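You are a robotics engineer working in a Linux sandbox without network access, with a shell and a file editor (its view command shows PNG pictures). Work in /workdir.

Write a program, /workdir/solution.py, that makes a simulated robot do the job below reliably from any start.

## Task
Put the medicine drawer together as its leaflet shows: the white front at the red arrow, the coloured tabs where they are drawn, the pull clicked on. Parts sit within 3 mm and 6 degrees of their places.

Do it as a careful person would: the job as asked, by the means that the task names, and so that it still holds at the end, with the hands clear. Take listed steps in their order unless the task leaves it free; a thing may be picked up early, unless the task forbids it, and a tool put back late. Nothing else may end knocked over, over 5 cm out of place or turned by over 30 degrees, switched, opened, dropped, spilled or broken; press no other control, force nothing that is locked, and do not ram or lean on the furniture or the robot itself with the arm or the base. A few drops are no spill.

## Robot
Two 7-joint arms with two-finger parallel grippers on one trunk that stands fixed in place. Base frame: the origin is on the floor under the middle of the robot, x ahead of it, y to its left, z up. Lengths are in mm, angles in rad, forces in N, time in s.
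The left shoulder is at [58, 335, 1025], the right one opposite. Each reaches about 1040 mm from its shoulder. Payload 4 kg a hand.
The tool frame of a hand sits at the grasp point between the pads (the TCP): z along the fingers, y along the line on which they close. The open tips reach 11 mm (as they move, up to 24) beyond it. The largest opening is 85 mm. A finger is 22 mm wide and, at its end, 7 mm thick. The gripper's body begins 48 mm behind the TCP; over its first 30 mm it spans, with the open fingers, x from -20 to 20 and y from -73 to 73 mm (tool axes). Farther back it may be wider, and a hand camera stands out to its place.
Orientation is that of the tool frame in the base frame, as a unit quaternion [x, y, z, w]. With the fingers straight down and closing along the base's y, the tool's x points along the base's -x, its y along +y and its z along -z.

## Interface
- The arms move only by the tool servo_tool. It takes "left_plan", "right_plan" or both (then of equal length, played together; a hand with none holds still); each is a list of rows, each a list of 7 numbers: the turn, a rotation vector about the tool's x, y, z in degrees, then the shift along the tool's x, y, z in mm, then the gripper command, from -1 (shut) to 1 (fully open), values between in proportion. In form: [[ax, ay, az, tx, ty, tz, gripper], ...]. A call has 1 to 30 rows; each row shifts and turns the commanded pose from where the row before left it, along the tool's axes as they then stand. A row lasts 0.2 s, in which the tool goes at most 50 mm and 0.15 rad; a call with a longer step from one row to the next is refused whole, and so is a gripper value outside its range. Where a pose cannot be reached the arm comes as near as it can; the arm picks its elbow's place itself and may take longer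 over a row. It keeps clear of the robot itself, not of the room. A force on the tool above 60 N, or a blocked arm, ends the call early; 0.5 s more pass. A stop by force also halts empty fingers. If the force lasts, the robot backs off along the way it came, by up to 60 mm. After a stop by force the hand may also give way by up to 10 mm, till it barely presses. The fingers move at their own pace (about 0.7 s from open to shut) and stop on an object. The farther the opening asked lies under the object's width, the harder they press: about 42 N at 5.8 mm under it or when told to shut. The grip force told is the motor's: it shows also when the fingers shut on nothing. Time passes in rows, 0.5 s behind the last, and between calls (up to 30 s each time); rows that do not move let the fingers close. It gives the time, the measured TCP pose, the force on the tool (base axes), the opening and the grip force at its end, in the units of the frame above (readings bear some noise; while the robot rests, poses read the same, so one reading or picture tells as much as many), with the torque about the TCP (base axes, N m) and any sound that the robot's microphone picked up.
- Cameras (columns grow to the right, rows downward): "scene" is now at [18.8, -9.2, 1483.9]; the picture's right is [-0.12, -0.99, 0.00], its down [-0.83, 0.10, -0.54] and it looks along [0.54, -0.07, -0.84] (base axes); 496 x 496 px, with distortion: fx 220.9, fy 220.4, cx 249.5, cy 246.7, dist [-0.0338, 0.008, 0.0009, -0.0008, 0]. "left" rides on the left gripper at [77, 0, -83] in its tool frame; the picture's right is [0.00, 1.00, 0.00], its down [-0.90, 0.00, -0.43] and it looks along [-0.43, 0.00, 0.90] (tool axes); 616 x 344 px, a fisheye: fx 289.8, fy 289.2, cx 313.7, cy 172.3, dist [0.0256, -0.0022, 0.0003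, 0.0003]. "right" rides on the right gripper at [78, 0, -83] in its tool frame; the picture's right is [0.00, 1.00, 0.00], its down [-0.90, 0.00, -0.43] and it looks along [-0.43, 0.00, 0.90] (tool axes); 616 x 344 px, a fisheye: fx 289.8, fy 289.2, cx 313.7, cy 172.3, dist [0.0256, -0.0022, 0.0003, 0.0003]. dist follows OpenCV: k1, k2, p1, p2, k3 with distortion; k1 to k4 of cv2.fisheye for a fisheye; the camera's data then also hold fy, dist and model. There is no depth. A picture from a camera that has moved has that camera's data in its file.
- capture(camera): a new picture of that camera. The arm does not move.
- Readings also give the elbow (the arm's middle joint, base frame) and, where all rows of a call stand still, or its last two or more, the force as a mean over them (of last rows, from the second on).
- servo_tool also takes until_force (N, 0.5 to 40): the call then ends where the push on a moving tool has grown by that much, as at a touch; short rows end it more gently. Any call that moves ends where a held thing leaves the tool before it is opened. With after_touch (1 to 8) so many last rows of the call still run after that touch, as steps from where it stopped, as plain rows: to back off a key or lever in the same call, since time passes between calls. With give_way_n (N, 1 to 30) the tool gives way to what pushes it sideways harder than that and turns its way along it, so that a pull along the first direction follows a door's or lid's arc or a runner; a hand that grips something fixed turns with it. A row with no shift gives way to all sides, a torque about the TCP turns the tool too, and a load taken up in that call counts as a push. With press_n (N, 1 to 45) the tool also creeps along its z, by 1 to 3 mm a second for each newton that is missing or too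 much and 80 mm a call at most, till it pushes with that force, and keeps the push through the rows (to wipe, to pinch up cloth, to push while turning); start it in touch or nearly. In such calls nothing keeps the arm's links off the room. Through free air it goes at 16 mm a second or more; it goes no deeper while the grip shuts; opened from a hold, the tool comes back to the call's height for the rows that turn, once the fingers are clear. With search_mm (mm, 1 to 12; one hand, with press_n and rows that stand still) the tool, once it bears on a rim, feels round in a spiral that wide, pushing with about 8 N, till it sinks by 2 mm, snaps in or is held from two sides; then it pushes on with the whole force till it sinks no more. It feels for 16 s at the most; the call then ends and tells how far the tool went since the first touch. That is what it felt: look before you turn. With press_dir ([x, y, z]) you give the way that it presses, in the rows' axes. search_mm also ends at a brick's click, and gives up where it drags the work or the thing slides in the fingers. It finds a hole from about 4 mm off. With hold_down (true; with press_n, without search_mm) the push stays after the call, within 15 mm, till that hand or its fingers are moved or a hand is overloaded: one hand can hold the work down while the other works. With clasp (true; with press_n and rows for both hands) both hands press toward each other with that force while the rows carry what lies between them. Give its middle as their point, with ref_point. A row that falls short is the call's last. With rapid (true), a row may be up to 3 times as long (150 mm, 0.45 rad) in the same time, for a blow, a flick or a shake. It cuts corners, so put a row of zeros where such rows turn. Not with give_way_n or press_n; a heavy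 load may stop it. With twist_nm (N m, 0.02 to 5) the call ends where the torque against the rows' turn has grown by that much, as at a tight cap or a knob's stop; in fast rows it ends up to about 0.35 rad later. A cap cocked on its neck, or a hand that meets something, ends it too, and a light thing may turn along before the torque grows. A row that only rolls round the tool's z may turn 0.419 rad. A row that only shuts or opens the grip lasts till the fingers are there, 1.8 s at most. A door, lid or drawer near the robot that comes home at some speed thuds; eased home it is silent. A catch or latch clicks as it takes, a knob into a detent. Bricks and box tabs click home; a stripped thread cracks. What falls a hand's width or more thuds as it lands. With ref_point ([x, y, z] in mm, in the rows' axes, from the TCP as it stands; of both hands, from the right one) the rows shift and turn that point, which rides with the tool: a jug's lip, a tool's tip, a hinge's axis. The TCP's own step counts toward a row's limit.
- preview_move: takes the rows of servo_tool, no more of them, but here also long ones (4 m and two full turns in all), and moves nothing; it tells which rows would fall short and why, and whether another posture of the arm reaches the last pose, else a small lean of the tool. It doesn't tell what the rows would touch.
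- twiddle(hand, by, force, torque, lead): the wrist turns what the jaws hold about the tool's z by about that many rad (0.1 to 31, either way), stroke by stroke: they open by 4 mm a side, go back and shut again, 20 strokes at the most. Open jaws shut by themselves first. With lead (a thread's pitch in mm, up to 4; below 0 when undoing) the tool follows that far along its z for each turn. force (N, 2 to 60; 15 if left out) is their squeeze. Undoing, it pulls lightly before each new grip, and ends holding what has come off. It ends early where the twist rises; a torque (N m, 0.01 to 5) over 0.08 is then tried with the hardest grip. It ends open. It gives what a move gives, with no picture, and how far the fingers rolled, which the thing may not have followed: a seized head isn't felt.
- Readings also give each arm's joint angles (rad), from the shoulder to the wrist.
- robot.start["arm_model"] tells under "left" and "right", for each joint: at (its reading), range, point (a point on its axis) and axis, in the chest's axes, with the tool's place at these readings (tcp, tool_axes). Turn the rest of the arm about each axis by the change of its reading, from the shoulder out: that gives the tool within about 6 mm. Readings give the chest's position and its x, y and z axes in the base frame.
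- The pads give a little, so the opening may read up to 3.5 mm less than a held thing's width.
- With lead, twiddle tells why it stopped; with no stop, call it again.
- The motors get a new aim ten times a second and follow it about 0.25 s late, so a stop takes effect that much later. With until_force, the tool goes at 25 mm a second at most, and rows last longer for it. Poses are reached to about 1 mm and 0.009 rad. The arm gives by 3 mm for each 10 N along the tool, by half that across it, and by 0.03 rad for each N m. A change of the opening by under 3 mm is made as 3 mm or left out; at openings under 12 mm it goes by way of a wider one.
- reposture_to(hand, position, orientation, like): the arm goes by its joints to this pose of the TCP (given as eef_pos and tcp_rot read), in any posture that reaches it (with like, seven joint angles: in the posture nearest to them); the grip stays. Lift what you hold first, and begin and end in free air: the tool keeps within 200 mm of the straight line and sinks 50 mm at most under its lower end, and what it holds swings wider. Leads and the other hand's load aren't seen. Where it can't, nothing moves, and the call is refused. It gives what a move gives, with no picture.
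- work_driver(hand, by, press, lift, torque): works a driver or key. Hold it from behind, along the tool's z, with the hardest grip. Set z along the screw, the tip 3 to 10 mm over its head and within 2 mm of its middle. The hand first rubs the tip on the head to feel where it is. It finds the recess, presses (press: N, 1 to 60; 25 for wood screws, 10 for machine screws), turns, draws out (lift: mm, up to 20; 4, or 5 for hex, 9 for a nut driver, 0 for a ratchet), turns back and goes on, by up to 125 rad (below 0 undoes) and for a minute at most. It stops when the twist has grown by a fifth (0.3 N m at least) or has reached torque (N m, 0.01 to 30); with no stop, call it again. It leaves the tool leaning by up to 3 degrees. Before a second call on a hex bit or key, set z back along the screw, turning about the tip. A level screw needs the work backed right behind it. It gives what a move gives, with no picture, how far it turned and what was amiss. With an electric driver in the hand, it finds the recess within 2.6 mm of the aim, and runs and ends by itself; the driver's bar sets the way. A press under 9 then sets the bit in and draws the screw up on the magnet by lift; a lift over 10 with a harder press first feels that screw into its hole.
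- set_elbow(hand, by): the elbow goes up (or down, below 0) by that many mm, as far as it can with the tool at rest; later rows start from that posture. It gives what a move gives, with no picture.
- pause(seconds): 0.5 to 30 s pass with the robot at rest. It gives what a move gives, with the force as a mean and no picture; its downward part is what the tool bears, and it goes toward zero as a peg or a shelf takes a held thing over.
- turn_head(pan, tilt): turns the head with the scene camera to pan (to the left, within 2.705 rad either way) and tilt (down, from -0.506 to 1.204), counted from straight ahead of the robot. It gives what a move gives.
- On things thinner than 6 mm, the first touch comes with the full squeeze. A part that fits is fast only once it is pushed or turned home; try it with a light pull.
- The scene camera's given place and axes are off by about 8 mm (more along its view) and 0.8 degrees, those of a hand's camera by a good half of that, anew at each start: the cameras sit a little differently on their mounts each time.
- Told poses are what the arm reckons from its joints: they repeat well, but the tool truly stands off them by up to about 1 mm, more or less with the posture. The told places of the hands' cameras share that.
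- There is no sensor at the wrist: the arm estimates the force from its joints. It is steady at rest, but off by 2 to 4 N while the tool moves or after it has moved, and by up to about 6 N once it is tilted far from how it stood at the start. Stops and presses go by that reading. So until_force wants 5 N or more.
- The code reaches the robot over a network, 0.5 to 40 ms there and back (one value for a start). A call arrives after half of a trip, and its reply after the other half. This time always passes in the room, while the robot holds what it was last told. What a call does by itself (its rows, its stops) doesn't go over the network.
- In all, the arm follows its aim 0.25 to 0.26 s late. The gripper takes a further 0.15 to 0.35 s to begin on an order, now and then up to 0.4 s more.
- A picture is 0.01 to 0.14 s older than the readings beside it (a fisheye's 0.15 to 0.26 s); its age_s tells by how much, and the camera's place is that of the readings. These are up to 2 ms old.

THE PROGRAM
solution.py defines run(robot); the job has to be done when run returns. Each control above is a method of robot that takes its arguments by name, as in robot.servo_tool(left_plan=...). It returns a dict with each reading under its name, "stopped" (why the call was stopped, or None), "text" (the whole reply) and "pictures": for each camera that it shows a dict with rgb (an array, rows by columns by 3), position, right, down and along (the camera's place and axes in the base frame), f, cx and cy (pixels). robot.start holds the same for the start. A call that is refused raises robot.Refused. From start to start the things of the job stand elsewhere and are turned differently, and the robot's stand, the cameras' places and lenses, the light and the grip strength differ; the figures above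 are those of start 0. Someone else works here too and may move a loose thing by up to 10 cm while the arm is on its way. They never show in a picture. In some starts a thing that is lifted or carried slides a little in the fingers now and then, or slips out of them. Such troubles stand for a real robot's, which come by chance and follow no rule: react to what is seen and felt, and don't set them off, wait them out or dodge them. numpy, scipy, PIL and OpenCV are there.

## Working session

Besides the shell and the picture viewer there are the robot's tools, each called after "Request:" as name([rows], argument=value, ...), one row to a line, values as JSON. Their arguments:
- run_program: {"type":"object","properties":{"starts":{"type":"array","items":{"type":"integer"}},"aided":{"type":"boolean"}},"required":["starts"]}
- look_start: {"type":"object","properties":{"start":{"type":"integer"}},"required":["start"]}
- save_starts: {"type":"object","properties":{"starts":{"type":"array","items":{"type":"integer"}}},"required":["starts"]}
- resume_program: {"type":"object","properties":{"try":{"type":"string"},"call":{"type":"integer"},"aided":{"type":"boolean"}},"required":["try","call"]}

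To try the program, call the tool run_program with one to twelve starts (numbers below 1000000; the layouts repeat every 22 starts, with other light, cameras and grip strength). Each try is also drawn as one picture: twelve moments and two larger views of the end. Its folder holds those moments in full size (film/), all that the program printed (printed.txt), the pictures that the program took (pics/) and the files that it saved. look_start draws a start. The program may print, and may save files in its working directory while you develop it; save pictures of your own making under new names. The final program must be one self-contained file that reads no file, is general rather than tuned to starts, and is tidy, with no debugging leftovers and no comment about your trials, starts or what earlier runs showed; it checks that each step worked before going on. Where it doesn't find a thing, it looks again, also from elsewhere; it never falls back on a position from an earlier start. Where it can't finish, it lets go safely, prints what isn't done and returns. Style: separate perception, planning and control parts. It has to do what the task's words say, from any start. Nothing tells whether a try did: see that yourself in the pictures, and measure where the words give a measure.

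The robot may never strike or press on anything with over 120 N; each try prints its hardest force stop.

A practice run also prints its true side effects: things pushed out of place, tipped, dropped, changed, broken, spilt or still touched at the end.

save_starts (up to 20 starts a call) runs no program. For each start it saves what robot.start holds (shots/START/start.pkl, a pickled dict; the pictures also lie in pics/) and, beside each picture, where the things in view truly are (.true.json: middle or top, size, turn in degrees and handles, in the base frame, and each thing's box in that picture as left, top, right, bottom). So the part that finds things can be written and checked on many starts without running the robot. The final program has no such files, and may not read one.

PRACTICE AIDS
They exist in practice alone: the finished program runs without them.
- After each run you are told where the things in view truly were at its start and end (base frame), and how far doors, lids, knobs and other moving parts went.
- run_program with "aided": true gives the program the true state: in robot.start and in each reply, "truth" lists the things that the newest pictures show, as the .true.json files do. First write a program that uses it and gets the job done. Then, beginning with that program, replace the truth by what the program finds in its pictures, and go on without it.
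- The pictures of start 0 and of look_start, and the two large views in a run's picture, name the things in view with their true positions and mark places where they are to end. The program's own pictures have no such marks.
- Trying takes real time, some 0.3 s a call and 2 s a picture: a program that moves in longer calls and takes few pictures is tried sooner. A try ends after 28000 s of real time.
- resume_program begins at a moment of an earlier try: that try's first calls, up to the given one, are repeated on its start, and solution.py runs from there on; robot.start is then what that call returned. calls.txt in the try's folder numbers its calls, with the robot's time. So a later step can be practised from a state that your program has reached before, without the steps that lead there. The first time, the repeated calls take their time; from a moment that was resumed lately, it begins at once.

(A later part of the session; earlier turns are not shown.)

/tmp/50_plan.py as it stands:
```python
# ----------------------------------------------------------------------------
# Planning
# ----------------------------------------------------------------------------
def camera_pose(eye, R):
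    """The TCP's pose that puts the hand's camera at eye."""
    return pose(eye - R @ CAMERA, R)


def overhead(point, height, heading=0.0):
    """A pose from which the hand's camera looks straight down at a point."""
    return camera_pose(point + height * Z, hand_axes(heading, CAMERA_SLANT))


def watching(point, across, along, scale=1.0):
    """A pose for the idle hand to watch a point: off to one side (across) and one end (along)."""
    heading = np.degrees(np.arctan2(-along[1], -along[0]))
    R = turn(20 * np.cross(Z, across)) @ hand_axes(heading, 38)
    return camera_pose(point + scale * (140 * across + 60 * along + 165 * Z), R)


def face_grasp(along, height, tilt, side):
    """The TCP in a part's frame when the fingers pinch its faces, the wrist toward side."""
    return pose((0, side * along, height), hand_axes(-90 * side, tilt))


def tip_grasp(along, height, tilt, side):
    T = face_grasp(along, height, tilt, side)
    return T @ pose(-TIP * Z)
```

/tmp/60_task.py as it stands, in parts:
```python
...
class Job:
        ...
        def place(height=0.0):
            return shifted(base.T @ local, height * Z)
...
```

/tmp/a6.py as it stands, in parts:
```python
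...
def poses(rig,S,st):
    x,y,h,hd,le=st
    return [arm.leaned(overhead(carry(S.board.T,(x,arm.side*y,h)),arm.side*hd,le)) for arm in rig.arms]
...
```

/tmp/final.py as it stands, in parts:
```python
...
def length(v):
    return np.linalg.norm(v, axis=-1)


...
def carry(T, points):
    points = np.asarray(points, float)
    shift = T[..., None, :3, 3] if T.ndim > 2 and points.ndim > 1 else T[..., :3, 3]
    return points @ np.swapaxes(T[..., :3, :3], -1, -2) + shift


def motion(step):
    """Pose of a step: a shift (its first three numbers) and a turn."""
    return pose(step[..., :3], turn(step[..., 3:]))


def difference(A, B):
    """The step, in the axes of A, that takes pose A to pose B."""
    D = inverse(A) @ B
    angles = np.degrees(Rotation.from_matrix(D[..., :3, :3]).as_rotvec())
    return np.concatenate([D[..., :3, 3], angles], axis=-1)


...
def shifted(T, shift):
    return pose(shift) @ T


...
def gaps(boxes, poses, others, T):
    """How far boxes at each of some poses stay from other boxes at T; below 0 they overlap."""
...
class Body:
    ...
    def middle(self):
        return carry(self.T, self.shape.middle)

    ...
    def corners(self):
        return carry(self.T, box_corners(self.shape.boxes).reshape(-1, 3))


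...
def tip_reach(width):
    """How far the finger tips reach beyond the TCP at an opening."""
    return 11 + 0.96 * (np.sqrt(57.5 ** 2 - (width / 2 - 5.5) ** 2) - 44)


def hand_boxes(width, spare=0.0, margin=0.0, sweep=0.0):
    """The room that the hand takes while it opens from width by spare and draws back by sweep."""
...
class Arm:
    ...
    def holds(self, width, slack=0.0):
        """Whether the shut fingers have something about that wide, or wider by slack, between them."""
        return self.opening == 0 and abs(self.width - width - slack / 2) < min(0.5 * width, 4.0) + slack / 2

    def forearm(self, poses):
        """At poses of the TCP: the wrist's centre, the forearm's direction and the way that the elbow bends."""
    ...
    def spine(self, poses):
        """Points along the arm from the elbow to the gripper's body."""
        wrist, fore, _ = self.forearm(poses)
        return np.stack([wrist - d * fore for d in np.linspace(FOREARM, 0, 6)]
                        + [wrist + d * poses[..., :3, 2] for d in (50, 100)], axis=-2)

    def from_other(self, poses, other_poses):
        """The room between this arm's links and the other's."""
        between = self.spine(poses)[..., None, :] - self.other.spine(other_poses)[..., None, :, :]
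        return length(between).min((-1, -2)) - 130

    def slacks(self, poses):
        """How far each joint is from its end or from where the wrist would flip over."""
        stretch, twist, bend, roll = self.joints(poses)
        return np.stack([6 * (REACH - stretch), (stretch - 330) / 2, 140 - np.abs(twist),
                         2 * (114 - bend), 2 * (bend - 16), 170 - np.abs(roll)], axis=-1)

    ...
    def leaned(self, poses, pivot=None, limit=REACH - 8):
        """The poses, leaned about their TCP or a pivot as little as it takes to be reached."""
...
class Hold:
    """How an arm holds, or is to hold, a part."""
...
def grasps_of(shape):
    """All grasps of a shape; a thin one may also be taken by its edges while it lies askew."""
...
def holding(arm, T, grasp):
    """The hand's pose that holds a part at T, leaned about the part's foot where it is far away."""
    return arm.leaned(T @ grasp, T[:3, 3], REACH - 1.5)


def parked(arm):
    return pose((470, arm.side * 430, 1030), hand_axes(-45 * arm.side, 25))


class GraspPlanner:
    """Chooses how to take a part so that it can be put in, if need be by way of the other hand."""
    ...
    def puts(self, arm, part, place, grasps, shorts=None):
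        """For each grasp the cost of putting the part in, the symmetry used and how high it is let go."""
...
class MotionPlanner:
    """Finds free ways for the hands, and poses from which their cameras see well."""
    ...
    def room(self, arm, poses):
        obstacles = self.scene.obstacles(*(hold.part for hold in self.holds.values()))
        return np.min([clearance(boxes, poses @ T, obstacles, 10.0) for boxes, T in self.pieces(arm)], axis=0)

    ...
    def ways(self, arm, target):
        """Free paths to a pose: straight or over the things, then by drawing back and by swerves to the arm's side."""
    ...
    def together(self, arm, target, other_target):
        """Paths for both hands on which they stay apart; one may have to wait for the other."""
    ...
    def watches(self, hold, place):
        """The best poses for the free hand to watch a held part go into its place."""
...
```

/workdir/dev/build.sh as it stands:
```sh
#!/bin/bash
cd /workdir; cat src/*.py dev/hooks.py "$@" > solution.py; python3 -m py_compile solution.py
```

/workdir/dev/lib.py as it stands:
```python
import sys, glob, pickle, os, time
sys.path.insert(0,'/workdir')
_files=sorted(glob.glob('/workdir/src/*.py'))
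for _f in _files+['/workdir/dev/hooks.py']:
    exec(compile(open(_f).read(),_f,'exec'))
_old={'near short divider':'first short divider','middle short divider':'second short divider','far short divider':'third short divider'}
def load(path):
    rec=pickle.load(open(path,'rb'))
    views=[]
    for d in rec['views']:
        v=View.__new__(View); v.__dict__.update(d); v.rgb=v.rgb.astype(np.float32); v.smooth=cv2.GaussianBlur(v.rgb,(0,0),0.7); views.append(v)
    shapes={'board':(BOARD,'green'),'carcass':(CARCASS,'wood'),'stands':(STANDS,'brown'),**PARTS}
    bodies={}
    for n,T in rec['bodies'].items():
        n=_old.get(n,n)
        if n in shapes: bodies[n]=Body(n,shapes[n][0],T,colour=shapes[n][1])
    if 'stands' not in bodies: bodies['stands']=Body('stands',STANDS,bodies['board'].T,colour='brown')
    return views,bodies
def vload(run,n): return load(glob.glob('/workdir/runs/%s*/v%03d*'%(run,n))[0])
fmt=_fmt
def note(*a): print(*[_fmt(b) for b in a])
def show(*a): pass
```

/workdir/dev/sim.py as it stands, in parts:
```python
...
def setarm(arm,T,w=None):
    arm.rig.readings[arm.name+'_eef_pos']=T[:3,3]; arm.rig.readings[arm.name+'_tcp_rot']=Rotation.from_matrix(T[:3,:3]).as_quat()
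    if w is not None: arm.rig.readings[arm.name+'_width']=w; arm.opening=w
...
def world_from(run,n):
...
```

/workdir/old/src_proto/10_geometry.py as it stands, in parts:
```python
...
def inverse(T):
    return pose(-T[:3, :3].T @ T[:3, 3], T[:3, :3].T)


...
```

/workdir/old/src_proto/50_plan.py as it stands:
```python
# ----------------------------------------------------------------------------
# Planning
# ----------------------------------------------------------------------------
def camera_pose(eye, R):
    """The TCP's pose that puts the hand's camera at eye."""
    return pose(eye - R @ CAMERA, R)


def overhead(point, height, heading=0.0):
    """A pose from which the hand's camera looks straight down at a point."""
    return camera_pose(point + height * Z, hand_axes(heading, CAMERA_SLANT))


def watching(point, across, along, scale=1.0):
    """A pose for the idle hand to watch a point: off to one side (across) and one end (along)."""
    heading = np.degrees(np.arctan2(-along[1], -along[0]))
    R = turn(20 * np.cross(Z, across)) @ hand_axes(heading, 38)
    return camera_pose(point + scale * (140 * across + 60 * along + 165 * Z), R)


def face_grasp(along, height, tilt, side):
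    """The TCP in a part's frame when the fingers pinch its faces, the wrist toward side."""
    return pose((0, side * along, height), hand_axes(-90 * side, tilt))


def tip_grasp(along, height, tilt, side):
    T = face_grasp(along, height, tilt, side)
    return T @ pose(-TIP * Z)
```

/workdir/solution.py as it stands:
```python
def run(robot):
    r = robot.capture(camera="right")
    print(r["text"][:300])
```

Request:
resume_program(try="035_start33", call=224)

```text
start 33: the program ran to its end; ended at 408 s after 1 calls; force stops 0; side effects: none; picture: runs/036_start33/film.png
truly, at the start (base frame, mm): drawer front middle [560.0, 225.0, 786.0], turned -90.0 degrees; drawer back middle [620.0, 225.0, 776.0], turned 90.0 degrees; long divider middle [680.0, -115.0, 774.0], turned 0.0 degrees; short divider middle [680.0, 225.0, 774.0], turned -90.0 degrees; red index tab middle [680.0, -180.0, 775.0], turned -90.0 degrees; short divider middle [800.0, 225.0, 774.0], turned -90.0 degrees; yellow index tab middle [740.0, -180.0, 775.0], turned -90.0 degrees; short divider middle [740.0, 225.0, 774.0], turned -90.0 degrees; blue index tab middle [800.0, -180.0, 775.0], turned -90.0 degrees; name plate middle [670.0, -248.0, 769.0], turned -90.0 degrees; teal pull middle [562.0, -169.0, 771.0], turned 78.0 degrees; folded green t-shirt middle [661.0, -425.0, 771.0], turned -89.0 degrees; plaster pack middle [565.0, 420.0, 748.0], turned -87.0 degrees; folded green t-shirt middle [660.0, -433.0, 750.0], turned -91.0 degrees; medicine drawer carcass middle [690.0, 20.0, 778.0], turned -90.0 degrees; gauze pack middle [640.0, 415.0, 748.0], turned -94.0 degrees
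truly, at the end (base frame, mm): drawer front middle [591.0, 20.0, 791.0], turned -90.0 degrees; drawer back middle [791.0, 19.0, 781.0], turned 90.0 degrees; long divider middle [691.0, 20.0, 779.0], turned 0.0 degrees; short divider middle [741.0, 20.0, 779.0], turned -90.0 degrees; red index tab middle [641.0, 56.0, 804.0], turned -89.0 degrees; short divider middle [641.0, 20.0, 779.0], turned -90.0 degrees; yellow index tab middle [691.0, -16.0, 804.0], turned -90.0 degrees; short divider middle [691.0, 20.0, 779.0], turned -90.0 degrees; blue index tab middle [741.0, 56.0, 804.0], turned -91.0 degrees; name plate middle [670.0, -248.0, 769.0], turned -90.0 degrees; teal pull middle [543.0, -100.0, 765.0], turned 73.0 degrees; medicine drawer carcass middle [691.0, 20.0, 778.0], turned -90.0 degrees; drawer parts board middle [680.0, 20.0, 760.0], turned -90.0 degrees; folded green t-shirt middle [661.0, -425.0, 771.0], turned -89.0 degrees; folded green t-shirt middle [660.0, -433.0, 750.0], turned -91.0 degrees; plaster pack middle [565.0, 420.0, 748.0], turned -87.0 degrees
taken
```

Request:
resume_program(try="035_start33", call=222)

```text
start 33: the program ran to its end; ended at 405 s after 1 calls; force stops 0; side effects: none; picture: runs/037_start33/film.png
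truly, at the start (base frame, mm): drawer front middle [560.0, 225.0, 786.0], turned -90.0 degrees; drawer back middle [620.0, 225.0, 776.0], turned 90.0 degrees; long divider middle [680.0, -115.0, 774.0], turned 0.0 degrees; short divider middle [680.0, 225.0, 774.0], turned -90.0 degrees; red index tab middle [680.0, -180.0, 775.0], turned -90.0 degrees; short divider middle [800.0, 225.0, 774.0], turned -90.0 degrees; yellow index tab middle [740.0, -180.0, 775.0], turned -90.0 degrees; short divider middle [740.0, 225.0, 774.0], turned -90.0 degrees; blue index tab middle [800.0, -180.0, 775.0], turned -90.0 degrees; name plate middle [670.0, -248.0, 769.0], turned -90.0 degrees; teal pull middle [562.0, -169.0, 771.0], turned 78.0 degrees; folded green t-shirt middle [661.0, -425.0, 771.0], turned -89.0 degrees; plaster pack middle [565.0, 420.0, 748.0], turned -87.0 degrees; folded green t-shirt middle [660.0, -433.0, 750.0], turned -91.0 degrees; medicine drawer carcass middle [690.0, 20.0, 778.0], turned -90.0 degrees; gauze pack middle [640.0, 415.0, 748.0], turned -94.0 degrees
truly, at the end (base frame, mm): drawer front middle [591.0, 20.0, 791.0], turned -90.0 degrees; drawer back middle [791.0, 19.0, 781.0], turned 90.0 degrees; long divider middle [691.0, 20.0, 779.0], turned 0.0 degrees; short divider middle [741.0, 20.0, 779.0], turned -90.0 degrees; red index tab middle [641.0, 56.0, 804.0], turned -89.0 degrees; short divider middle [641.0, 20.0, 779.0], turned -90.0 degrees; yellow index tab middle [691.0, -16.0, 804.0], turned -90.0 degrees; short divider middle [691.0, 20.0, 779.0], turned -90.0 degrees; blue index tab middle [741.0, 56.0, 804.0], turned -91.0 degrees; name plate middle [670.0, -248.0, 769.0], turned -90.0 degrees; teal pull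 middle [547.0, -101.0, 768.0], turned 73.0 degrees; medicine drawer carcass middle [691.0, 20.0, 778.0], turned -90.0 degrees; drawer parts board middle [680.0, 20.0, 760.0], turned -90.0 degrees; plaster pack middle [565.0, 420.0, 748.0], turned -87.0 degrees; folded green t-shirt middle [661.0, -425.0, 771.0], turned -89.0 degrees; folded green t-shirt middle [660.0, -433.0, 750.0], turned -91.0 degrees
taken
```

```bash
cd /workdir && dev/build.sh; grep -l "would meet" runs/0[23]*/log.txt; grep -h "would meet" runs/0[23]*/log.txt | cut -c1-200; echo; grep -h "TROUBLE" runs/02[5-9]*/log.txt runs/03*/log.txt | sed 's/^ *[0-9.]* //' | sort | uniq -c | sort -rn; cat dev/sim.py | head -60
```

```text
runs/035_start33/log.txt
 587.5     > servo_tool left hand out of reach, approached as far as the arm can: row 28 (row 28: the arm would meet the other arm; short by 9.0 mm and 0.07 rad)
 588.2     > servo_tool left hand out of reach, approached as far as the arm can: row 1 (row 1: the arm would meet the other arm; short by 9.0 mm and 0.07 rad)

     67 TROUBLE own drop
     26 TROUBLE the part slipped out of the fingers
      9 TROUBLE the pull is not to be found
      9 TROUBLE the fingers did not get hold of the name plate
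      7 TROUBLE the blue tab is not to be found
      5 TROUBLE there is no way to hold the long divider
      5 TROUBLE there is no way to hold the back
      3 TROUBLE the name plate is not to be found
      3 TROUBLE the first short divider is no longer where it was
      2 TROUBLE the third short divider does not go in
      2 TROUBLE the left hand did not get to its place (out of reach)
      2 TROUBLE the fingers did not get hold of the third short divider
      2 TROUBLE the fingers did not get hold of the first short divider
      2 TROUBLE the blue tab is no longer where it was
      1 TROUBLE there is no way to hold or shove the yellow tab
      1 TROUBLE there is no free way for the right hand
      1 TROUBLE the yellow tab does not sit in its place
      1 TROUBLE the third short divider does not sit well in the fingers
      1 TROUBLE the second short divider is no longer where it was
      1 TROUBLE the robot refused a move: the rows must be a list of 1 to 30 entries
      1 TROUBLE the right hand did not get to its place (out of reach)
      1 TROUBLE the long divider is no longer where it was
      1 TROUBLE the front is not to be found
      1 TROUBLE the front does not sit in its place
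      1 TROUBLE the first short divider does not go in
      1 TROUBLE the fingers did not get hold of the second short divider
      1 TROUBLE the fingers did not get hold of the pull
      1 TROUBLE the fingers did not get hold of the front
      1 TROUBLE the blue tab does not sit in its place
      1 TROUBLE the back is not to be found
# a fake rig for offline planner tests
from lib import *
class FakeRobot:
    def __init__(s): s.start=pickle.load(open('/workdir/shots/0/start.pkl','rb'))
def setarm(arm,T,w=None):
    arm.rig.readings[arm.name+'_eef_pos']=T[:3,3]; arm.rig.readings[arm.name+'_tcp_rot']=Rotation.from_matrix(T[:3,:3]).as_quat()
    if w is not None: arm.rig.readings[arm.name+'_width']=w; arm.opening=w
def world(b):
    rig=Rig(FakeRobot()); S=Scene(pose((690,b,751))); P=S.parts; C=S.carcass
    for a in rig.arms: setarm(a,parked(a))
    pl={'back':Place(C,pose((100,0,5)),50),'front':Place(C,pose((-100,0,5)),50),'long divider':Place(C,pose((0,0,5),LENGTHWISE),50),
     'first short divider':Place(C,pose((50,0,5)),50),'second short divider':Place(C,pose((0,0,5)),50),'third short divider':Place(C,pose((-50,0,5)),50),
     'red tab':Place(P['third short divider'],pose((0,36,32)),14),'yellow tab':Place(P['second short divider'],pose((0,-36,32)),14),'blue tab':Place(P['first short divider'],pose((0,36,32)),14),
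     'pull':Place(P['front'],pose((0,0,30.6)),18,clicks=True),'name plate':Place(P['pull'],pose((-8.75,0,4.2)),21,-4)}
    return rig,S,pl
def desc(h):
    g=h.grasp; return '%s w%.1f tip%s z%s x%s'%(h.arm.name[0],h.width,fmt(carry(g,tip_reach(h.width)*Z).round(0)),fmt(g[:3,2]),fmt(g[:3,0].round(1)))
def world_from(run,n):
    views,B=vload(run,n); rig,S,pl=world(20)
    S.board.put(B["board"].T); S.carcass.put_at(B["carcass"].T,S.board)
    for k,p in S.parts.items():
        if k in B: p.put_at(B[k].T,S.board)
        else: S.missing.add(p)
    for a,(bx,T) in zip(rig.arms,views[-1].hands):
        setarm(a,T@pose(-Z),2*(bx[0][0][1]+1.5))
    return rig,S,pl,views
```

```bash
cd /workdir && sed -n 60,300p src/50_plan.py
```

```text
    thin, step = min(u, v, key=lambda axis: shape.size[axis]), 4 if shape.size.max() < 70 else 8
    for angle in np.radians(np.arange(0, 360, 15)):
        y, z = np.eye(3)[closing], np.cos(angle) * np.eye(3)[u] + np.sin(angle) * np.eye(3)[v]
        x = np.cross(y, z)
        across, along = (cells - shape.middle) @ x, (cells - shape.middle) @ z
        for side in step * np.arange(np.ceil(across.min() / step), across.max() / step):
            strip = np.flatnonzero(np.abs(across - side) < 11)
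            first, last = along[strip].min() - 0.3, along[strip].max() + 0.3
            tips = [(first + depth, 0.0) for depth in (6, 9, 13, 18, 25) if first + depth < last + 5]
            if shape.size[thin] < 12 and abs(z[thin]) > 0.45:       # with the tips flush with the far face
                room = shape.size[thin] / 2 - np.sign(z[thin]) * side * x[thin] - 11 * abs(x[thin])
                tips += [((room - less) / abs(z[thin]), shape.size[thin] * (less == 0.8 and abs(z[thin]) > 0.99))
                         for less in (0, 0.8, 1.6)]
            for tip, thickness in tips:
                pad = strip[along[strip] < tip]
                top, bottom = tops[pad].max(initial=-np.inf), bottoms[pad].min(initial=np.inf)
                touch = cells[pad[(tops[pad] > top - 0.3) & (bottoms[pad] < bottom + 0.3)]]
                area = len(touch) * cell[u] * cell[v]
                if area > 14:
                    lever, radius = length(touch.mean(0) - shape.middle), length(touch.std(0))
                    point = shape.middle + side * x + tip * z + ((top + bottom) / 2 - shape.middle[closing]) * y
                    yield pose(point, np.c_[x, y, z]), top - bottom, 90 / area + (lever / radius / 6) ** 2, thickness


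@functools.cache
def grasps_of(shape):
    """All grasps of a shape; a thin one may also be taken by its edges while it lies askew."""
    found = []
    for closing in np.flatnonzero(shape.size < OPEN - 8):
        for tips, width, cost, thickness in pinches(shape, closing):
            found.append((tips, width, cost))
            for roll in (*range(-28, 0, 4), *range(4, 29, 4)) if thickness else ():
                sine, cosine = np.abs(np.sin(np.radians(roll))), np.cos(np.radians(roll))
                askew = (tips @ pose((0.8 - thickness / 2) * Z, turn(roll * X))
                         @ pose(((width * sine + thickness * cosine) / 2 - 0.6) * Z))
                found.append((askew, width * cosine + thickness * sine, cost + abs(roll) / 10))
    tips, widths, costs = map(np.array, zip(*found))
    widths = widths.round(1)
    poses = tips @ pose(-tip_reach(widths)[:, None] * Z)
    grasps = Grasps(np.r_[poses, poses @ pose(R=turn(180 * Z))], np.tile(widths, 2), np.tile(costs, 2))
    itself = [Body("part", shape, np.eye(4))]
    return grasps[hand_clearance(grasps.poses, grasps.widths + 2.6, itself, 20, 1.0, 60) > 0]


def hand_clearance(poses, widths, bodies, *room):
    """How far hands of some widths stay from the bodies."""
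    found = np.zeros(len(poses))
    for width in np.unique(widths):
        found[widths == width] = clearance(hand_boxes(width, *room), poses[widths == width], bodies, 8.0)
    return found


def between_hands(given, taken):
    """How far a hand at each given grasp stays from one at each taken grasp, as they come and go."""
    found = np.full((len(given.costs), len(taken.costs)), -1.0)
    angles = angle_between(given.poses[:, None, :3, 2], taken.poses[:, :3, 2])
    for a, b in itertools.product(np.unique(given.widths), np.unique(taken.widths)):
        i, j = np.nonzero((angles > 55) & (angles < 155) & (given.widths == a)[:, None] & (taken.widths == b))
        giver, taker = hand_boxes(a, 11, 0, STANDOFF), hand_boxes(b, 14, 0, STANDOFF)
        found[i, j] = gaps(taker, taken.poses[j], giver, given.poses[i])
    return found


def tightness(gap, least):
    """The cost of a small gap."""
    return np.where(gap > least, 2 * np.exp(-np.maximum(gap - least, 0) / 1.8), np.inf)


def slant(poses):
    """The cost of fingers and a camera that do not point down."""
    look = poses[..., :3, :3] @ turn(-CAMERA_SLANT * Y) @ Z
    tilt = angle_between(poses[..., :3, 2], -Z)
    return np.where(tilt < 80, (tilt / 70) ** 2 + (angle_between(look, -Z) / 55) ** 2, np.inf)


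def camera_pose(eye, R):
    """The TCP's pose that puts the hand's camera at eye."""
    return pose(eye - R @ CAMERA, R)


def overhead(eye, heading, lean):
    """A pose from which the hand's camera looks down, leaning toward a heading."""
    return camera_pose(eye, hand_axes(heading, CAMERA_SLANT + lean))


def holding(arm, T, grasp):
    """The hand's pose that holds a part at T, leaned about the part's foot where it is far away."""
    return arm.leaned(T @ grasp, T[:3, 3], REACH - 1.5)


def parked(arm):
    return pose((470, arm.side * 430, 1030), hand_axes(-45 * arm.side, 25))


class GraspPlanner:
    """Chooses how to take a part so that it can be put in, if need be by way of the other hand."""

    def __init__(self, scene, arms):
        self.scene, self.arms = scene, arms
        self.tried = []             # (part, pose of the hand) of the takes so far

    def reaches(self, arm, part, grasps, skew, obstacles):
        """For grasps of a part that stands or lies: the hand's poses, its spare openings and the costs.

        The hand leans a little where it is far away. With a skew it comes at a slant
        to the part's faces, and the part swings round as the fingers shut.
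        """
        pivots = (tip_reach(grasps.widths)[:, None] - 7) * Z
        wanted = part.T @ grasps.poses @ pose(pivots, turn(skew * X)) @ pose(-pivots)
        pivots = carry(wanted, tip_reach(grasps.widths.mean()) * Z)
        if not skew:
            pivots[:, 2] = part.corners[:, 2].min()
        poses = arm.leaned(wanted, pivots, REACH - 3.5)
        lean = angle_between(poses[:, :3, 2], wanted[:, :3, 2])
        costs = (grasps.costs + np.where(lean < 4, lean / 2, np.inf) + slant(poses) / 2 + abs(skew) / 3
                 + (arm.strain(poses) + arm.strain(arm.leaned(backed(poses, STANDOFF)))) / 2)
        costs += sum(4.0 * near(poses, T, 8, 20) for other, T in self.tried if other is part)
        spares, extras = np.zeros(len(costs)), np.full(len(costs), np.inf)
        for spare, margin, extra in ROOMS:
            i = np.flatnonzero(np.isfinite(costs) & np.isinf(extras))
            if skew:
                i = i[hand_clearance(poses[i], grasps.widths[i] + spare, [part], 0, margin, STANDOFF) > 0]
            i = i[hand_clearance(backed(poses[i], 0.4), grasps.widths[i], obstacles, spare, margin, STANDOFF) > 0]
            spares[i], extras[i] = spare, extra
        return poses, spares, costs + extras

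    def takes(self, arm, part, lying=None):
        """All grasps with the cost of taking a part so, and for each the hand's pose and spare opening."""
        grasps, obstacles, lying = grasps_of(part.shape), self.scene.obstacles(part), lying or part
        poses, spares, costs = self.reaches(arm, lying, grasps, 0, obstacles)
        on_faces = (np.abs(grasps.poses[:, 0, 1]) > 0.9) & (grasps.costs < 4) & (part in self.scene.strayed)
        for skew in SKEWS:
            i = np.flatnonzero(on_faces & np.isinf(costs))
            if len(i):
                poses[i], spares[i], costs[i] = self.reaches(arm, lying, grasps[i], skew, obstacles)
        return grasps.costing(costs), poses, spares

    def puts(self, arm, part, place, grasps, shorts=None):
        """For each grasp the cost of putting the part in, the symmetry used and how high it is let go."""
        shorts = shorts or ([0.0] if place.clicks else np.arange(0, min(place.depth - 9, 11), 1.5))
        costs = np.full((len(grasps.costs), len(part.shape.symmetries), len(shorts)), np.inf)
        for s, symmetry in enumerate(part.shape.symmetries):
            seated = place.at() @ symmetry @ grasps.poses
            fixed = slant(seated) * (3 if place.clicks else 1)
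            for height, most in ((0, 0.7), (place.depth, 1.2)):
                poses = holding(arm, place.at(height), symmetry @ grasps.poses)
                lean = angle_between(poses[:, :3, 2], seated[:, :3, 2])
                fixed += arm.strain(poses) / 2 + np.where(lean < most, 6 * lean / most, np.inf)
            fixed += np.exp(arm.side * 2.5 * seated[:, 1, 2])              # leaning its own way leaves the other room
            fixed += 1.5 * (np.abs(grasps.poses[:, 0, 1]) < 0.9)           # pads on the faces keep them upright
            fixed += np.maximum(np.abs(carry(grasps.poses, 20 * Z)[:, 1]) - 40, 0) / 12      # held by an end it swivels
            fixed += (s > 0) * (6 if part not in self.scene.strayed else 0.5 if symmetry[2, 2] > 0 else 4)
            i = np.flatnonzero(np.isfinite(fixed + grasps.costs))
            for k, short in enumerate(shorts):
                gap = hand_clearance(shifted(seated[i], short * Z), grasps.widths[i],
                                     self.scene.obstacles(part), 11)
                costs[i, s, k] = fixed[i] + short / 3 + tightness(gap, 1.0)
                i = i[gap < 5]
        s, k = np.divmod(costs.reshape(len(costs), -1).argmin(1), len(shorts))
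        return costs.min((1, 2)), s, np.asarray(shorts)[k]

    def finishing(self, arm, part, place, handovers):
        """The best grasps for an arm to be handed the part in, with so many hand-overs still to come."""
        grasps = grasps_of(part.shape)
        if not handovers:
            grasps = grasps.costing(grasps.costs + self.puts(arm, part, place, grasps)[0])
            return grasps[grasps.cheapest(120)]
        grasps, onward = grasps[grasps.cheapest(150)], self.finishing(arm.other, part, place, handovers - 1)
        costs = (tightness(between_hands(grasps, onward), 2.5) + onward.costs).min(1, initial=np.inf)
        grasps = grasps.costing(grasps.costs + costs + HANDOVER_COST)
        return grasps[grasps.cheapest(120)]

    def meetings(self, arm, part, given, taken, spots):
        """The part's poses for a hand-over at spots over the board, with the hands in a V, and their costs."""
        up, across = -unit(given[:3, 2] + taken[:3, 2]), arm.side * unit(taken[:3, 2] - given[:3, 2])
        R = turn(grid({3: (30, 15), 4: (45, 15), 5: (60, 15)})[:, 3:]) @ np.array([np.cross(across, up), across, up])
        poses = pose(carry(self.scene.board.T, spots)[:, None], R) @ pose(-part.shape.middle)
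        costs = np.where(arm.from_other(poses @ given, poses @ taken) > 40, 0.0, np.inf)
        for hand, T in ((arm, poses @ given), (arm.other, poses @ taken)):
            costs += hand.strain(T) + hand.strain(backed(T, STANDOFF)) + (angle_between(T[..., :3, 2], -Z) / 75) ** 4
        return poses, costs / 2

    def meeting(self, hold, taken):
        """The part's pose for a hand-over: low and near by, rather over a wing of the board than over the drawer."""
        part, obstacles = hold.part, self.scene.obstacles(hold.part)
        poses, costs = self.meetings(hold.arm, part, hold.grasp, taken.grasp, MEETING_SPOTS)
        way = length(carry(self.scene.board.T, MEETING_SPOTS) - hold.arm.T[:3, 3])
        costs += (way / 250 + MEETING_SPOTS[:, 2] / 60 + 4 * (MEETING_SPOTS[:, 1] == 0))[:, None]
        poses = poses.reshape(-1, 4, 4)[np.argsort(costs, axis=None)[:np.isfinite(costs).sum()]]
        for boxes, local in ((part.shape.boxes, np.eye(4)), (hand_boxes(hold.width, 11, 0, STANDOFF), hold.grasp),
                             (hand_boxes(taken.width, 14, 0, STANDOFF), taken.grasp)):
            poses = poses[clearance(boxes, poses @ local, obstacles) > 18]
        if not len(poses):
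            raise Trouble(f"there is no room to hand the {part.name} over")
        return poses[0]

    def handover(self, arm, part, offered, onward):
        """The best of the offered grasps to hand over from: (cost, its index, the other's hold)."""
        index, best = offered.cheapest(60), (np.inf, None, None)
        costs = (offered.costs[index, None] + tightness(between_hands(offered[index], onward), 2.5)
                 + onward.costs + HANDOVER_COST)
        for pair in np.argsort(costs, axis=None)[:150]:
            i, j = np.unravel_index(pair, costs.shape)
            if costs[i, j] >= best[0]:
                break
            _, more = self.meetings(arm, part, offered.poses[index[i]], onward.poses[j], MEETING_SPOTS[:1])
            if costs[i, j] + more.min() < best[0]:
                best = costs[i, j] + more.min(), index[i], Hold(arm.other, part, onward.poses[j], onward.widths[j])
        return best

    def choose(self, part, place, offers):
        """Of the grasps {arm: grasps} the best: (arm, its index, the other's hold or None)."""
        plans = []
        for arm, offered in offers.items():
            costs = offered.costs + self.puts(arm, part, place, offered)[0]
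            plans.append((costs.min(), arm, costs.argmin(), None))
        for later, good_enough in ((0, 10), (1, 25)):
            for arm, offered in offers.items():
                if min(plan[0] for plan in plans) > good_enough and np.isfinite(offered.costs).any():
                    cost, *plan = self.handover(arm, part, offered, self.finishing(arm.other, part, place, later))
                    plans.append((cost, arm, *plan))
        note("plans", [plan[0] for plan in plans])
        cost, *plan = min(plans, key=lambda plan: plan[0])
        if np.isinf(cost):
            raise NoGrasp(f"there is no way to hold the {part.name}")
        return plan

    def take(self, part, place):
        """The hold in which to take a part, and for that the hand's pose in the part's frame and its opening."""
        takes = {arm: self.takes(arm, part) for arm in self.arms}
        try:
            arm, i, _ = self.choose(part, place, {arm: takes[arm][0] for arm in self.arms})
        except NoGrasp:             # then it is at least taken out, to be laid down elsewhere
            arm = min(self.arms, key=lambda arm: takes[arm][0].costs.min())
            i = takes[arm][0].costs.argmin()
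            if np.isinf(takes[arm][0].costs[i]):
                raise
        grasps, poses, spares = takes[arm]
        self.tried.append((part, poses[i]))
        hold = Hold(arm, part, grasps.poses[i], grasps.widths[i])
        return hold, inverse(part.T) @ poses[i], hold.width + spares[i]
```

```bash
cd /workdir/dev && cat lib.py | head -40; cat > t36.py <<'EOF'
from sim import *
rig,S,pl,views=world_from('035_start36',36)
part=S.parts['blue tab']; place=pl['blue tab']
G=GraspPlanner(S,rig.arms); M=MotionPlanner(S,rig.holds)
for k,p in S.parts.items(): print(k,fmt(difference(S.board.T,p.T)))
g=grasps_of(part.shape)
tips=carry(g.poses,tip_reach(10.8)*Z)
i=[i for i in range(len(tips)) if abs(g.widths[i]-10.8)<.1 and length(tips[i]-(0,-5,9))<1 and length(g.poses[i][:3,2]-(0,.5,-.87))<.05 and g.poses[i][1,0]>0]
print(i)
arm=rig.right
hold=Hold(arm,part,g.poses[i[0]],10.8)
T=arm.leaned(part.T@hold.grasp,np.r_[part.middle[:2],part.corners[:,2].min()],REACH-3.5)
hold.grasp=inverse(part.T)@T
setarm(arm,arm.leaned(shifted(T,22*Z),limit=REACH),10.8); arm.opening=0; rig.holds[arm]=hold
print(G.puts(arm,part,place,hold.grasps))
target=holding(arm,place.at(place.depth+HOVER,place.aside),hold.grasp)
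W=M.watches(hold,place); print(len(W))
print('own ways',len(list(M.ways(arm,target))), 'room', M.room(arm,np.array([arm.T,target])), arm.slacks(arm.T), arm.slacks(target))
for w in W: print(len(list(M.ways(arm.other,w))), M.together(arm,target,w) is not None)
EOF
python3 t36.py
```

```text
import sys, glob, pickle, os, time
sys.path.insert(0,'/workdir')
_files=sorted(glob.glob('/workdir/src/*.py'))
for _f in _files+['/workdir/dev/hooks.py']:
    exec(compile(open(_f).read(),_f,'exec'))
_old={'near short divider':'first short divider','middle short divider':'second short divider','far short divider':'third short divider'}
def load(path):
    rec=pickle.load(open(path,'rb'))
    views=[]
    for d in rec['views']:
        v=View.__new__(View); v.__dict__.update(d); v.rgb=v.rgb.astype(np.float32); v.smooth=cv2.GaussianBlur(v.rgb,(0,0),0.7); views.append(v)
    shapes={'board':(BOARD,'green'),'carcass':(CARCASS,'wood'),'stands':(STANDS,'brown'),**PARTS}
    bodies={}
    for n,T in rec['bodies'].items():
        n=_old.get(n,n)
        if n in shapes: bodies[n]=Body(n,shapes[n][0],T,colour=shapes[n][1])
    if 'stands' not in bodies: bodies['stands']=Body('stands',STANDS,bodies['board'].T,colour='brown')
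    return views,bodies
def vload(run,n): return load(glob.glob('/workdir/runs/%s*/v%03d*'%(run,n))[0])
fmt=_fmt
def note(*a): print(*[_fmt(b) for b in a])
def show(*a): pass
back [101.21 -0.33 4.88 -0.12 -0.31 -0.05]
front [-99.46 -0.20 4.97 -0.03 0.10 0.10]
long divider [0.47 -0.23 5.02 0.22 -0.09 89.88]
first short divider [50.53 -0.36 4.80 0.07 -0.04 0.06]
second short divider [0.76 -0.24 4.73 -0.09 0.13 -0.01]
third short divider [-49.36 -0.46 4.84 0.02 0.09 -0.07]
red tab [-49.37 35.25 36.91 -0.22 0.18 -0.49]
yellow tab [1.16 -37.03 36.76 -0.19 -0.05 -0.10]
blue tab [109.84 -199.89 7.98 0.01 0.37 -0.05]
pull [-136.61 -182.88 1.00 -1.99 -0.74 171.67]
name plate [-20.00 -268.00 -0.00 0.00 -0.00 0.00]
[958]
(array([1.34]), array([0]), array([0.]))
6
own ways 10 room [ 4.74 10.  ] [ 13.33 200.64 119.9   55.77 140.23  78.42] [162.59 188.2  120.69  92.62 103.38  92.71]
10 True
10 True
10 True
10 True
10 True
10 True
```

```bash
cd /workdir/dev && grep -n -B3 -A14 "PICK blue" ../runs/035_start36/log.txt | head -30 | cut -c1-220; cat >> t36.py <<'EOF'
rng=np.random.default_rng(0); T0=arm.T
for k in range(30):
    setarm(arm,T0@motion(rng.normal(0,(1,1,1,.3,.3,.3))),10.8); arm.opening=0
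    print(len(list(M.ways(arm,target))), fmt(M.room(arm,np.array([arm.T]))), fmt(arm.slacks(arm.T)[0]), end=' | ')
print(); print(rig.left.T, parked(rig.left))
EOF
python3 t36.py | tail -12
```

```text
191- 328.4   [v035_done]
192- 328.4 checkpoint at call 193
193- 328.4 plans [5.27 2.82]
194: 328.4 PICK blue tab r w10.8 tip[0.00 -5.00 9.00] z[0.00 0.50 -0.87] x[0.00 0.90 0.50] 22.00 skew 1.80
195- 333.4 shows blue tab 0.71 1.00
196- 333.4   [v036_pick]
197- 337.9 reached [0.83 -1.22 1.17 -0.01 0.16 -0.22] [0.00 -0.30 1.70]
198- 340.5 gripped 10.80 10.80 [-0.50 0.30 1.50] [-0.11 0.12 -0.16 0.16 -0.34 0.41]
199- 341.9 lifted 10.80
200- 341.9 plans [1.25]
201- 341.9 TROUBLE there is no free way for the right hand
202- 351.1     > servo_tool stopped in row 2 (right hand): the force on the tool changed by as much as was asked; the commanded pose now lies on the row's line, as far along as the tool got
203- 354.3 checkpoint at call 205
204- 363.1   [v037_search]
205- 363.1 FIND blue tab 323 0.74 0.92 -1.00 [90.69 -280.11 -0.62 0.90 -1.42 -1.63]
206- 363.1 notches [27.60 58.56 27.41 51.90]
207- 406.0   [v038_close]
208- 406.0 FIND blue tab 257 0.68 0.96 -0.52 [89.53 -280.03 -0.46 0.82 -0.02 178.68]
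209- 406.0 notches [26.13 -10.52 -14.93 -56.78]
210- 406.0 rest 0.51 [0.71]
211- 406.0 plans [7.79 1.55]
212: 406.0 PICK blue tab r w10.8 tip[0.00 2.00 13.00] z[0.00 0.50 -0.87] x[0.00 0.90 0.50] 22.00 skew 0.00
213- 418.1 shows blue tab 0.63 1.00
214- 418.1   [v039_pick]
215- 421.0 reached [-0.48 0.12 1.22 0.50 0.07 -0.03] [1.20 1.00 1.40]
216- 423.6 gripped 10.80 10.80 [1.90 1.00 0.60] [0.53 0.23 -0.73 -0.23 0.26 0.19]
217- 425.0 lifted 10.80
218- 425.0 plans [1.14]
219- 428.7 in fingers 2 [209.97 210.12] 210.12 0.58
220- 428.7 notches [15.60 -32.61 -30.54 -56.70]
10 True
10 True
10 True
10 True
10 [4.86] 13.19 | 10 [4.15] 19.52 | 10 [5.15] 21.51 | 0 [3.40] -6.37 | 10 [4.94] 21.35 | 10 [4.85] 9.40 | 5 [4.62] -0.35 | 10 [4.25] 11.93 | 5 [3.80] 17.11 | 10 [4.09] 4.29 | 10 [5.94] 25.72 | 10 [4.04] 26.86 | 10 [5.72] 30.15 | 5 [2.79] 7.48 | 0 [3.93] -2.88 | 5 [3.49] 10.98 | 10 [5.86] 30.13 | 10 [6.17] 32.35 | 10 [4.37] 9.95 | 10 [5.37] 11.30 | 10 [4.18] 22.06 | 10 [4.80] 21.59 | 0 [3.27] -4.52 | 5 [3.43] 2.17 | 10 [5.34] 15.81 | 10 [4.67] 17.57 | 10 [5.46] 36.96 | 10 [4.79] 15.78 | 5 [3.81] 7.66 | 10 [4.66] 3.46 | 
[[   0.64   -0.71    0.3   470.6 ]
 [  -0.64   -0.7    -0.31  430.9 ]
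 [   0.43    0.     -0.9  1030.  ]
 [   0.      0.      0.      1.  ]] [[   0.64   -0.71    0.3   470.  ]
 [  -0.64   -0.71   -0.3   430.  ]
 [   0.42    0.     -0.91 1030.  ]
 [   0.      0.      0.      1.  ]]
```

```bash
cd /workdir && grep -n "travel" src/*.py dev/*.py | grep -v "^dev/t"; grep -n -B2 -A3 "did not get to its place" runs/02[5-9]*/log.txt runs/03[0-4]*/log.txt | cut -c1-230; cat dev/ed.py; cd dev; cat > t33.py <<'EOF'
from sim import *
rig,S,pl,views=world_from('035_start33',48)
part=S.parts['name plate']; place=pl['name plate']
G=GraspPlanner(S,rig.arms); M=MotionPlanner(S,rig.holds)
g=grasps_of(part.shape)
tips=carry(g.poses,tip_reach(2)*Z)
i=[i for i in range(len(tips)) if abs(g.widths[i]-2)<.1 and length(tips[i]-(0,0,30))<1 and length(g.poses[i][:3,2]-(0,0,-1))<.05 and g.poses[i][1,0]>0]
arm=rig.right
hold=Hold(arm,part,g.poses[i[0]],2)
T=part.T@hold.grasp
setarm(arm,shifted(T,22*Z),2); arm.opening=0; rig.holds[arm]=hold
target=holding(arm,place.at(place.depth+HOVER,place.aside),hold.grasp)
W=M.watches(hold,place); print(len(W)); print(target)
for w in W: print(fmt(w[:3,3]),fmt(w[:3,2]),fmt(w[:3,0]),fmt(rig.left.slacks(w)),fmt(rig.left.forearm(w)[0]), fmt(rig.left.from_other(w,target)), fmt(gaps(hand_boxes(OPEN),w,hand_boxes(2),target)))
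print(rig.left.spine(W[0]), rig.right.spine(target))
EOF
python3 t33.py
```

```text
src/40_control.py:223:    def travel(self, paths, rest=0):
src/60_task.py:35:                return self.rig.travel(paths, rest=2)
dev/drops.py:3:_travel = Rig.travel
dev/drops.py:5:def _travel2(self, paths, rest=0):
dev/drops.py:21:    return _travel(self, paths, rest)
dev/drops.py:22:Rig.travel = _travel2
dev/explore7.py:8:        R.travel(job.raised(R, R.T, 200))
dev/explore7.py:18:                rig.travel({L: [pose((560, 330, 1000), hand_axes(-90, 60))], R: [T]})
dev/explore7.py:19:                L.travel(cam, rest=2)
dev/explore7.py:20:            try: R.travel(T, rest=2)
dev/explore7.py:24:        rig.travel({L: [job.parked(L)], R: [job.raised(R, T0, 200), shifted(T0, 20 * Z)]})
dev/explore7.py:25:        R.settle(T0); R.move(shifted(T0, -14 * Z), until_force=6); R.grip(thickness + 15); R.travel(shifted(T0, 60 * Z))
dev/moved.py:3:_travel = Rig.travel
dev/moved.py:8:def _travel2(self, paths, rest=0):
dev/moved.py:9:    return _travel(self, paths, rest)
dev/x1.py:6:    rig.travel({a: [job.parked(a)] for a in rig.arms})
dev/x1.py:13:        rig.travel({L: [TL]}); rig.travel({R: [TR]}, rest=2)
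dev/x1.py:18:        rig.travel({R: [job.parked(R)]})
dev/x1.py:20:    rig.travel({a: [job.parked(a)] for a in rig.arms})
dev/x1.py:24:        rig.travel({R: [R.within_reach(camera_pose(p - 190 * look, Rr))]}, rest=2)
dev/x1.py:26:    rig.travel({a: [job.parked(a)] for a in rig.arms})
dev/x1.py:27:    rig.travel({L: [pose((720, 180, 950), hand_axes(0, 75))]}, rest=2)
runs/031_start15/log.txt-231- 389.5 short of [-7.79 1.74 1.84 -0.52 -0.39 -0.77]
runs/031_start15/log.txt-232- 390.6 NOT THERE [-7.32 1.38 1.93 -0.24 -0.34 -1.16] [-0.07 1.52 -0.45 0.55 -0.85 1.33 1.70] [164.09 188.08 75.77 67.92 128.08 70.66]
runs/031_start15/log.txt:233: 390.6 TROUBLE the left hand did not get to its place (out of reach)
runs/031_start15/log.txt-234- 396.6 short of [-12.24 -5.87 30.21 1.08 -1.33 0.52]
runs/031_start15/log.txt-235- 397.8     > servo_tool stops so far: 1, the hardest at 66 N | stopped in row 4 (right hand): the force on the tool passed its limit at 66 N (the readings are from after the stop); the commanded pose i
runs/031_start15/log.txt-236- 397.8 NOT THERE [-6.73 -5.95 20.78 0.80 -1.15 0.08] [0.50 1.18 0.30 0.56 -0.54 1.28 1.28] [159.05 188.50 137.36 87.82 108.18 105.08]
--
runs/032_start19/log.txt-166- 267.8 short of [-3.97 -1.35 10.01 0.17 -0.20 0.27]
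runs/032_start19/log.txt-167- 269.1 NOT THERE [-4.07 -1.70 9.76 0.50 -0.53 0.23] [0.75 0.93 0.54 1.07 -0.73 1.19 1.42] [581.69 153.28 136.21 108.73 87.27 109.24]
runs/032_start19/log.txt:168: 269.1 TROUBLE the right hand did not get to its place (out of reach)
runs/032_start19/log.txt-169- 274.2 short of [4.14 2.02 -3.46 -0.32 0.48 -0.04]
runs/032_start19/log.txt-170- 277.2     > servo_tool stopped in row 1 (right hand): the force on the tool changed by as much as was asked; the commanded pose now lies on the row's line, as far along as the tool got
runs/032_start19/log.txt-171- 280.2 checkpoint at call 162
def sub(f,a,b):
    f='/workdir/src/'+{'G':'10_geometry','K':'20_kit','V':'30_perception','F':'32_search','S':'35_scene','C':'40_control','P':'50_plan','T':'60_task'}[f]+'.py'
    s=open(f).read(); assert s.count(a)==1,(f,a,s.count(a)); open(f,'w').write(s.replace(a,b))
def between(f,a,b,new):
    f='/workdir/src/'+{'G':'10_geometry','K':'20_kit','V':'30_perception','F':'32_search','S':'35_scene','C':'40_control','P':'50_plan','T':'60_task'}[f]+'.py'
    s=open(f).read(); assert s.count(a)==1,(f,a,s.count(a)); i=s.index(a); j=s.index(b,i+1) if b else len(s); open(f,'w').write(s[:i]+new+s[j:])
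6
[[  0.01   1.    -0.01 580.11]
 [  1.    -0.01   0.01  21.13]
 [  0.01  -0.01  -1.   879.89]
 [  0.     0.     0.     1.  ]]
[483.47 41.40 949.13] [0.58 -0.09 -0.81] [-0.63 0.57 -0.52] [2020.64 33.36 72.13 159.69 36.31 57.48] [303.22 69.41 1199.15] 74.95 [22.34]
[490.29 55.43 951.34] [0.53 -0.19 -0.82] [-0.77 0.28 -0.57] [2081.28 28.31 78.44 180.89 15.11 64.31] [325.56 115.38 1206.41] 81.92 [27.31]
[547.85 135.72 856.67] [0.28 -0.91 -0.30] [0.36 -0.19 0.91] [1890.80 44.18 52.82 102.61 93.39 18.76] [462.15 418.22 949.61] 232.53 [54.86]
[629.72 132.05 856.67] [-0.37 -0.88 -0.30] [0.15 -0.38 0.91] [239.84 181.76 89.08 23.78 172.22 61.52] [745.67 403.55 949.61] 233.90 [64.88]
[542.23 167.58 880.18] [0.28 -0.91 -0.30] [0.36 -0.19 0.91] [1896.84 43.68 58.48 100.35 95.65 22.93] [456.54 450.09 973.12] 251.62 [70.75]
[535.22 128.79 863.04] [0.37 -0.86 -0.35] [0.62 -0.05 0.78] [2178.04 20.25 41.10 110.23 85.77 28.34] [420.76 395.51 970.49] 220.14 [52.19]
[[ 192.13  264.49 1419.27]
 [ 214.35  225.47 1375.24]
 [ 236.56  186.46 1331.22]
 [ 258.78  147.44 1287.2 ]
 [ 281.    108.42 1243.18]
 [ 303.22   69.41 1199.15]
 [ 332.34   64.88 1158.76]
 [ 361.46   60.36 1118.37]] [[ 350.71 -170.94 1284.67]
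 [ 396.97 -132.86 1265.61]
 [ 443.23  -94.78 1246.55]
 [ 489.5   -56.7  1227.49]
 [ 535.76  -18.62 1208.43]
 [ 582.03   19.47 1189.38]
 [ 581.72   19.74 1139.38]
 [ 581.41   20.01 1089.38]]
```

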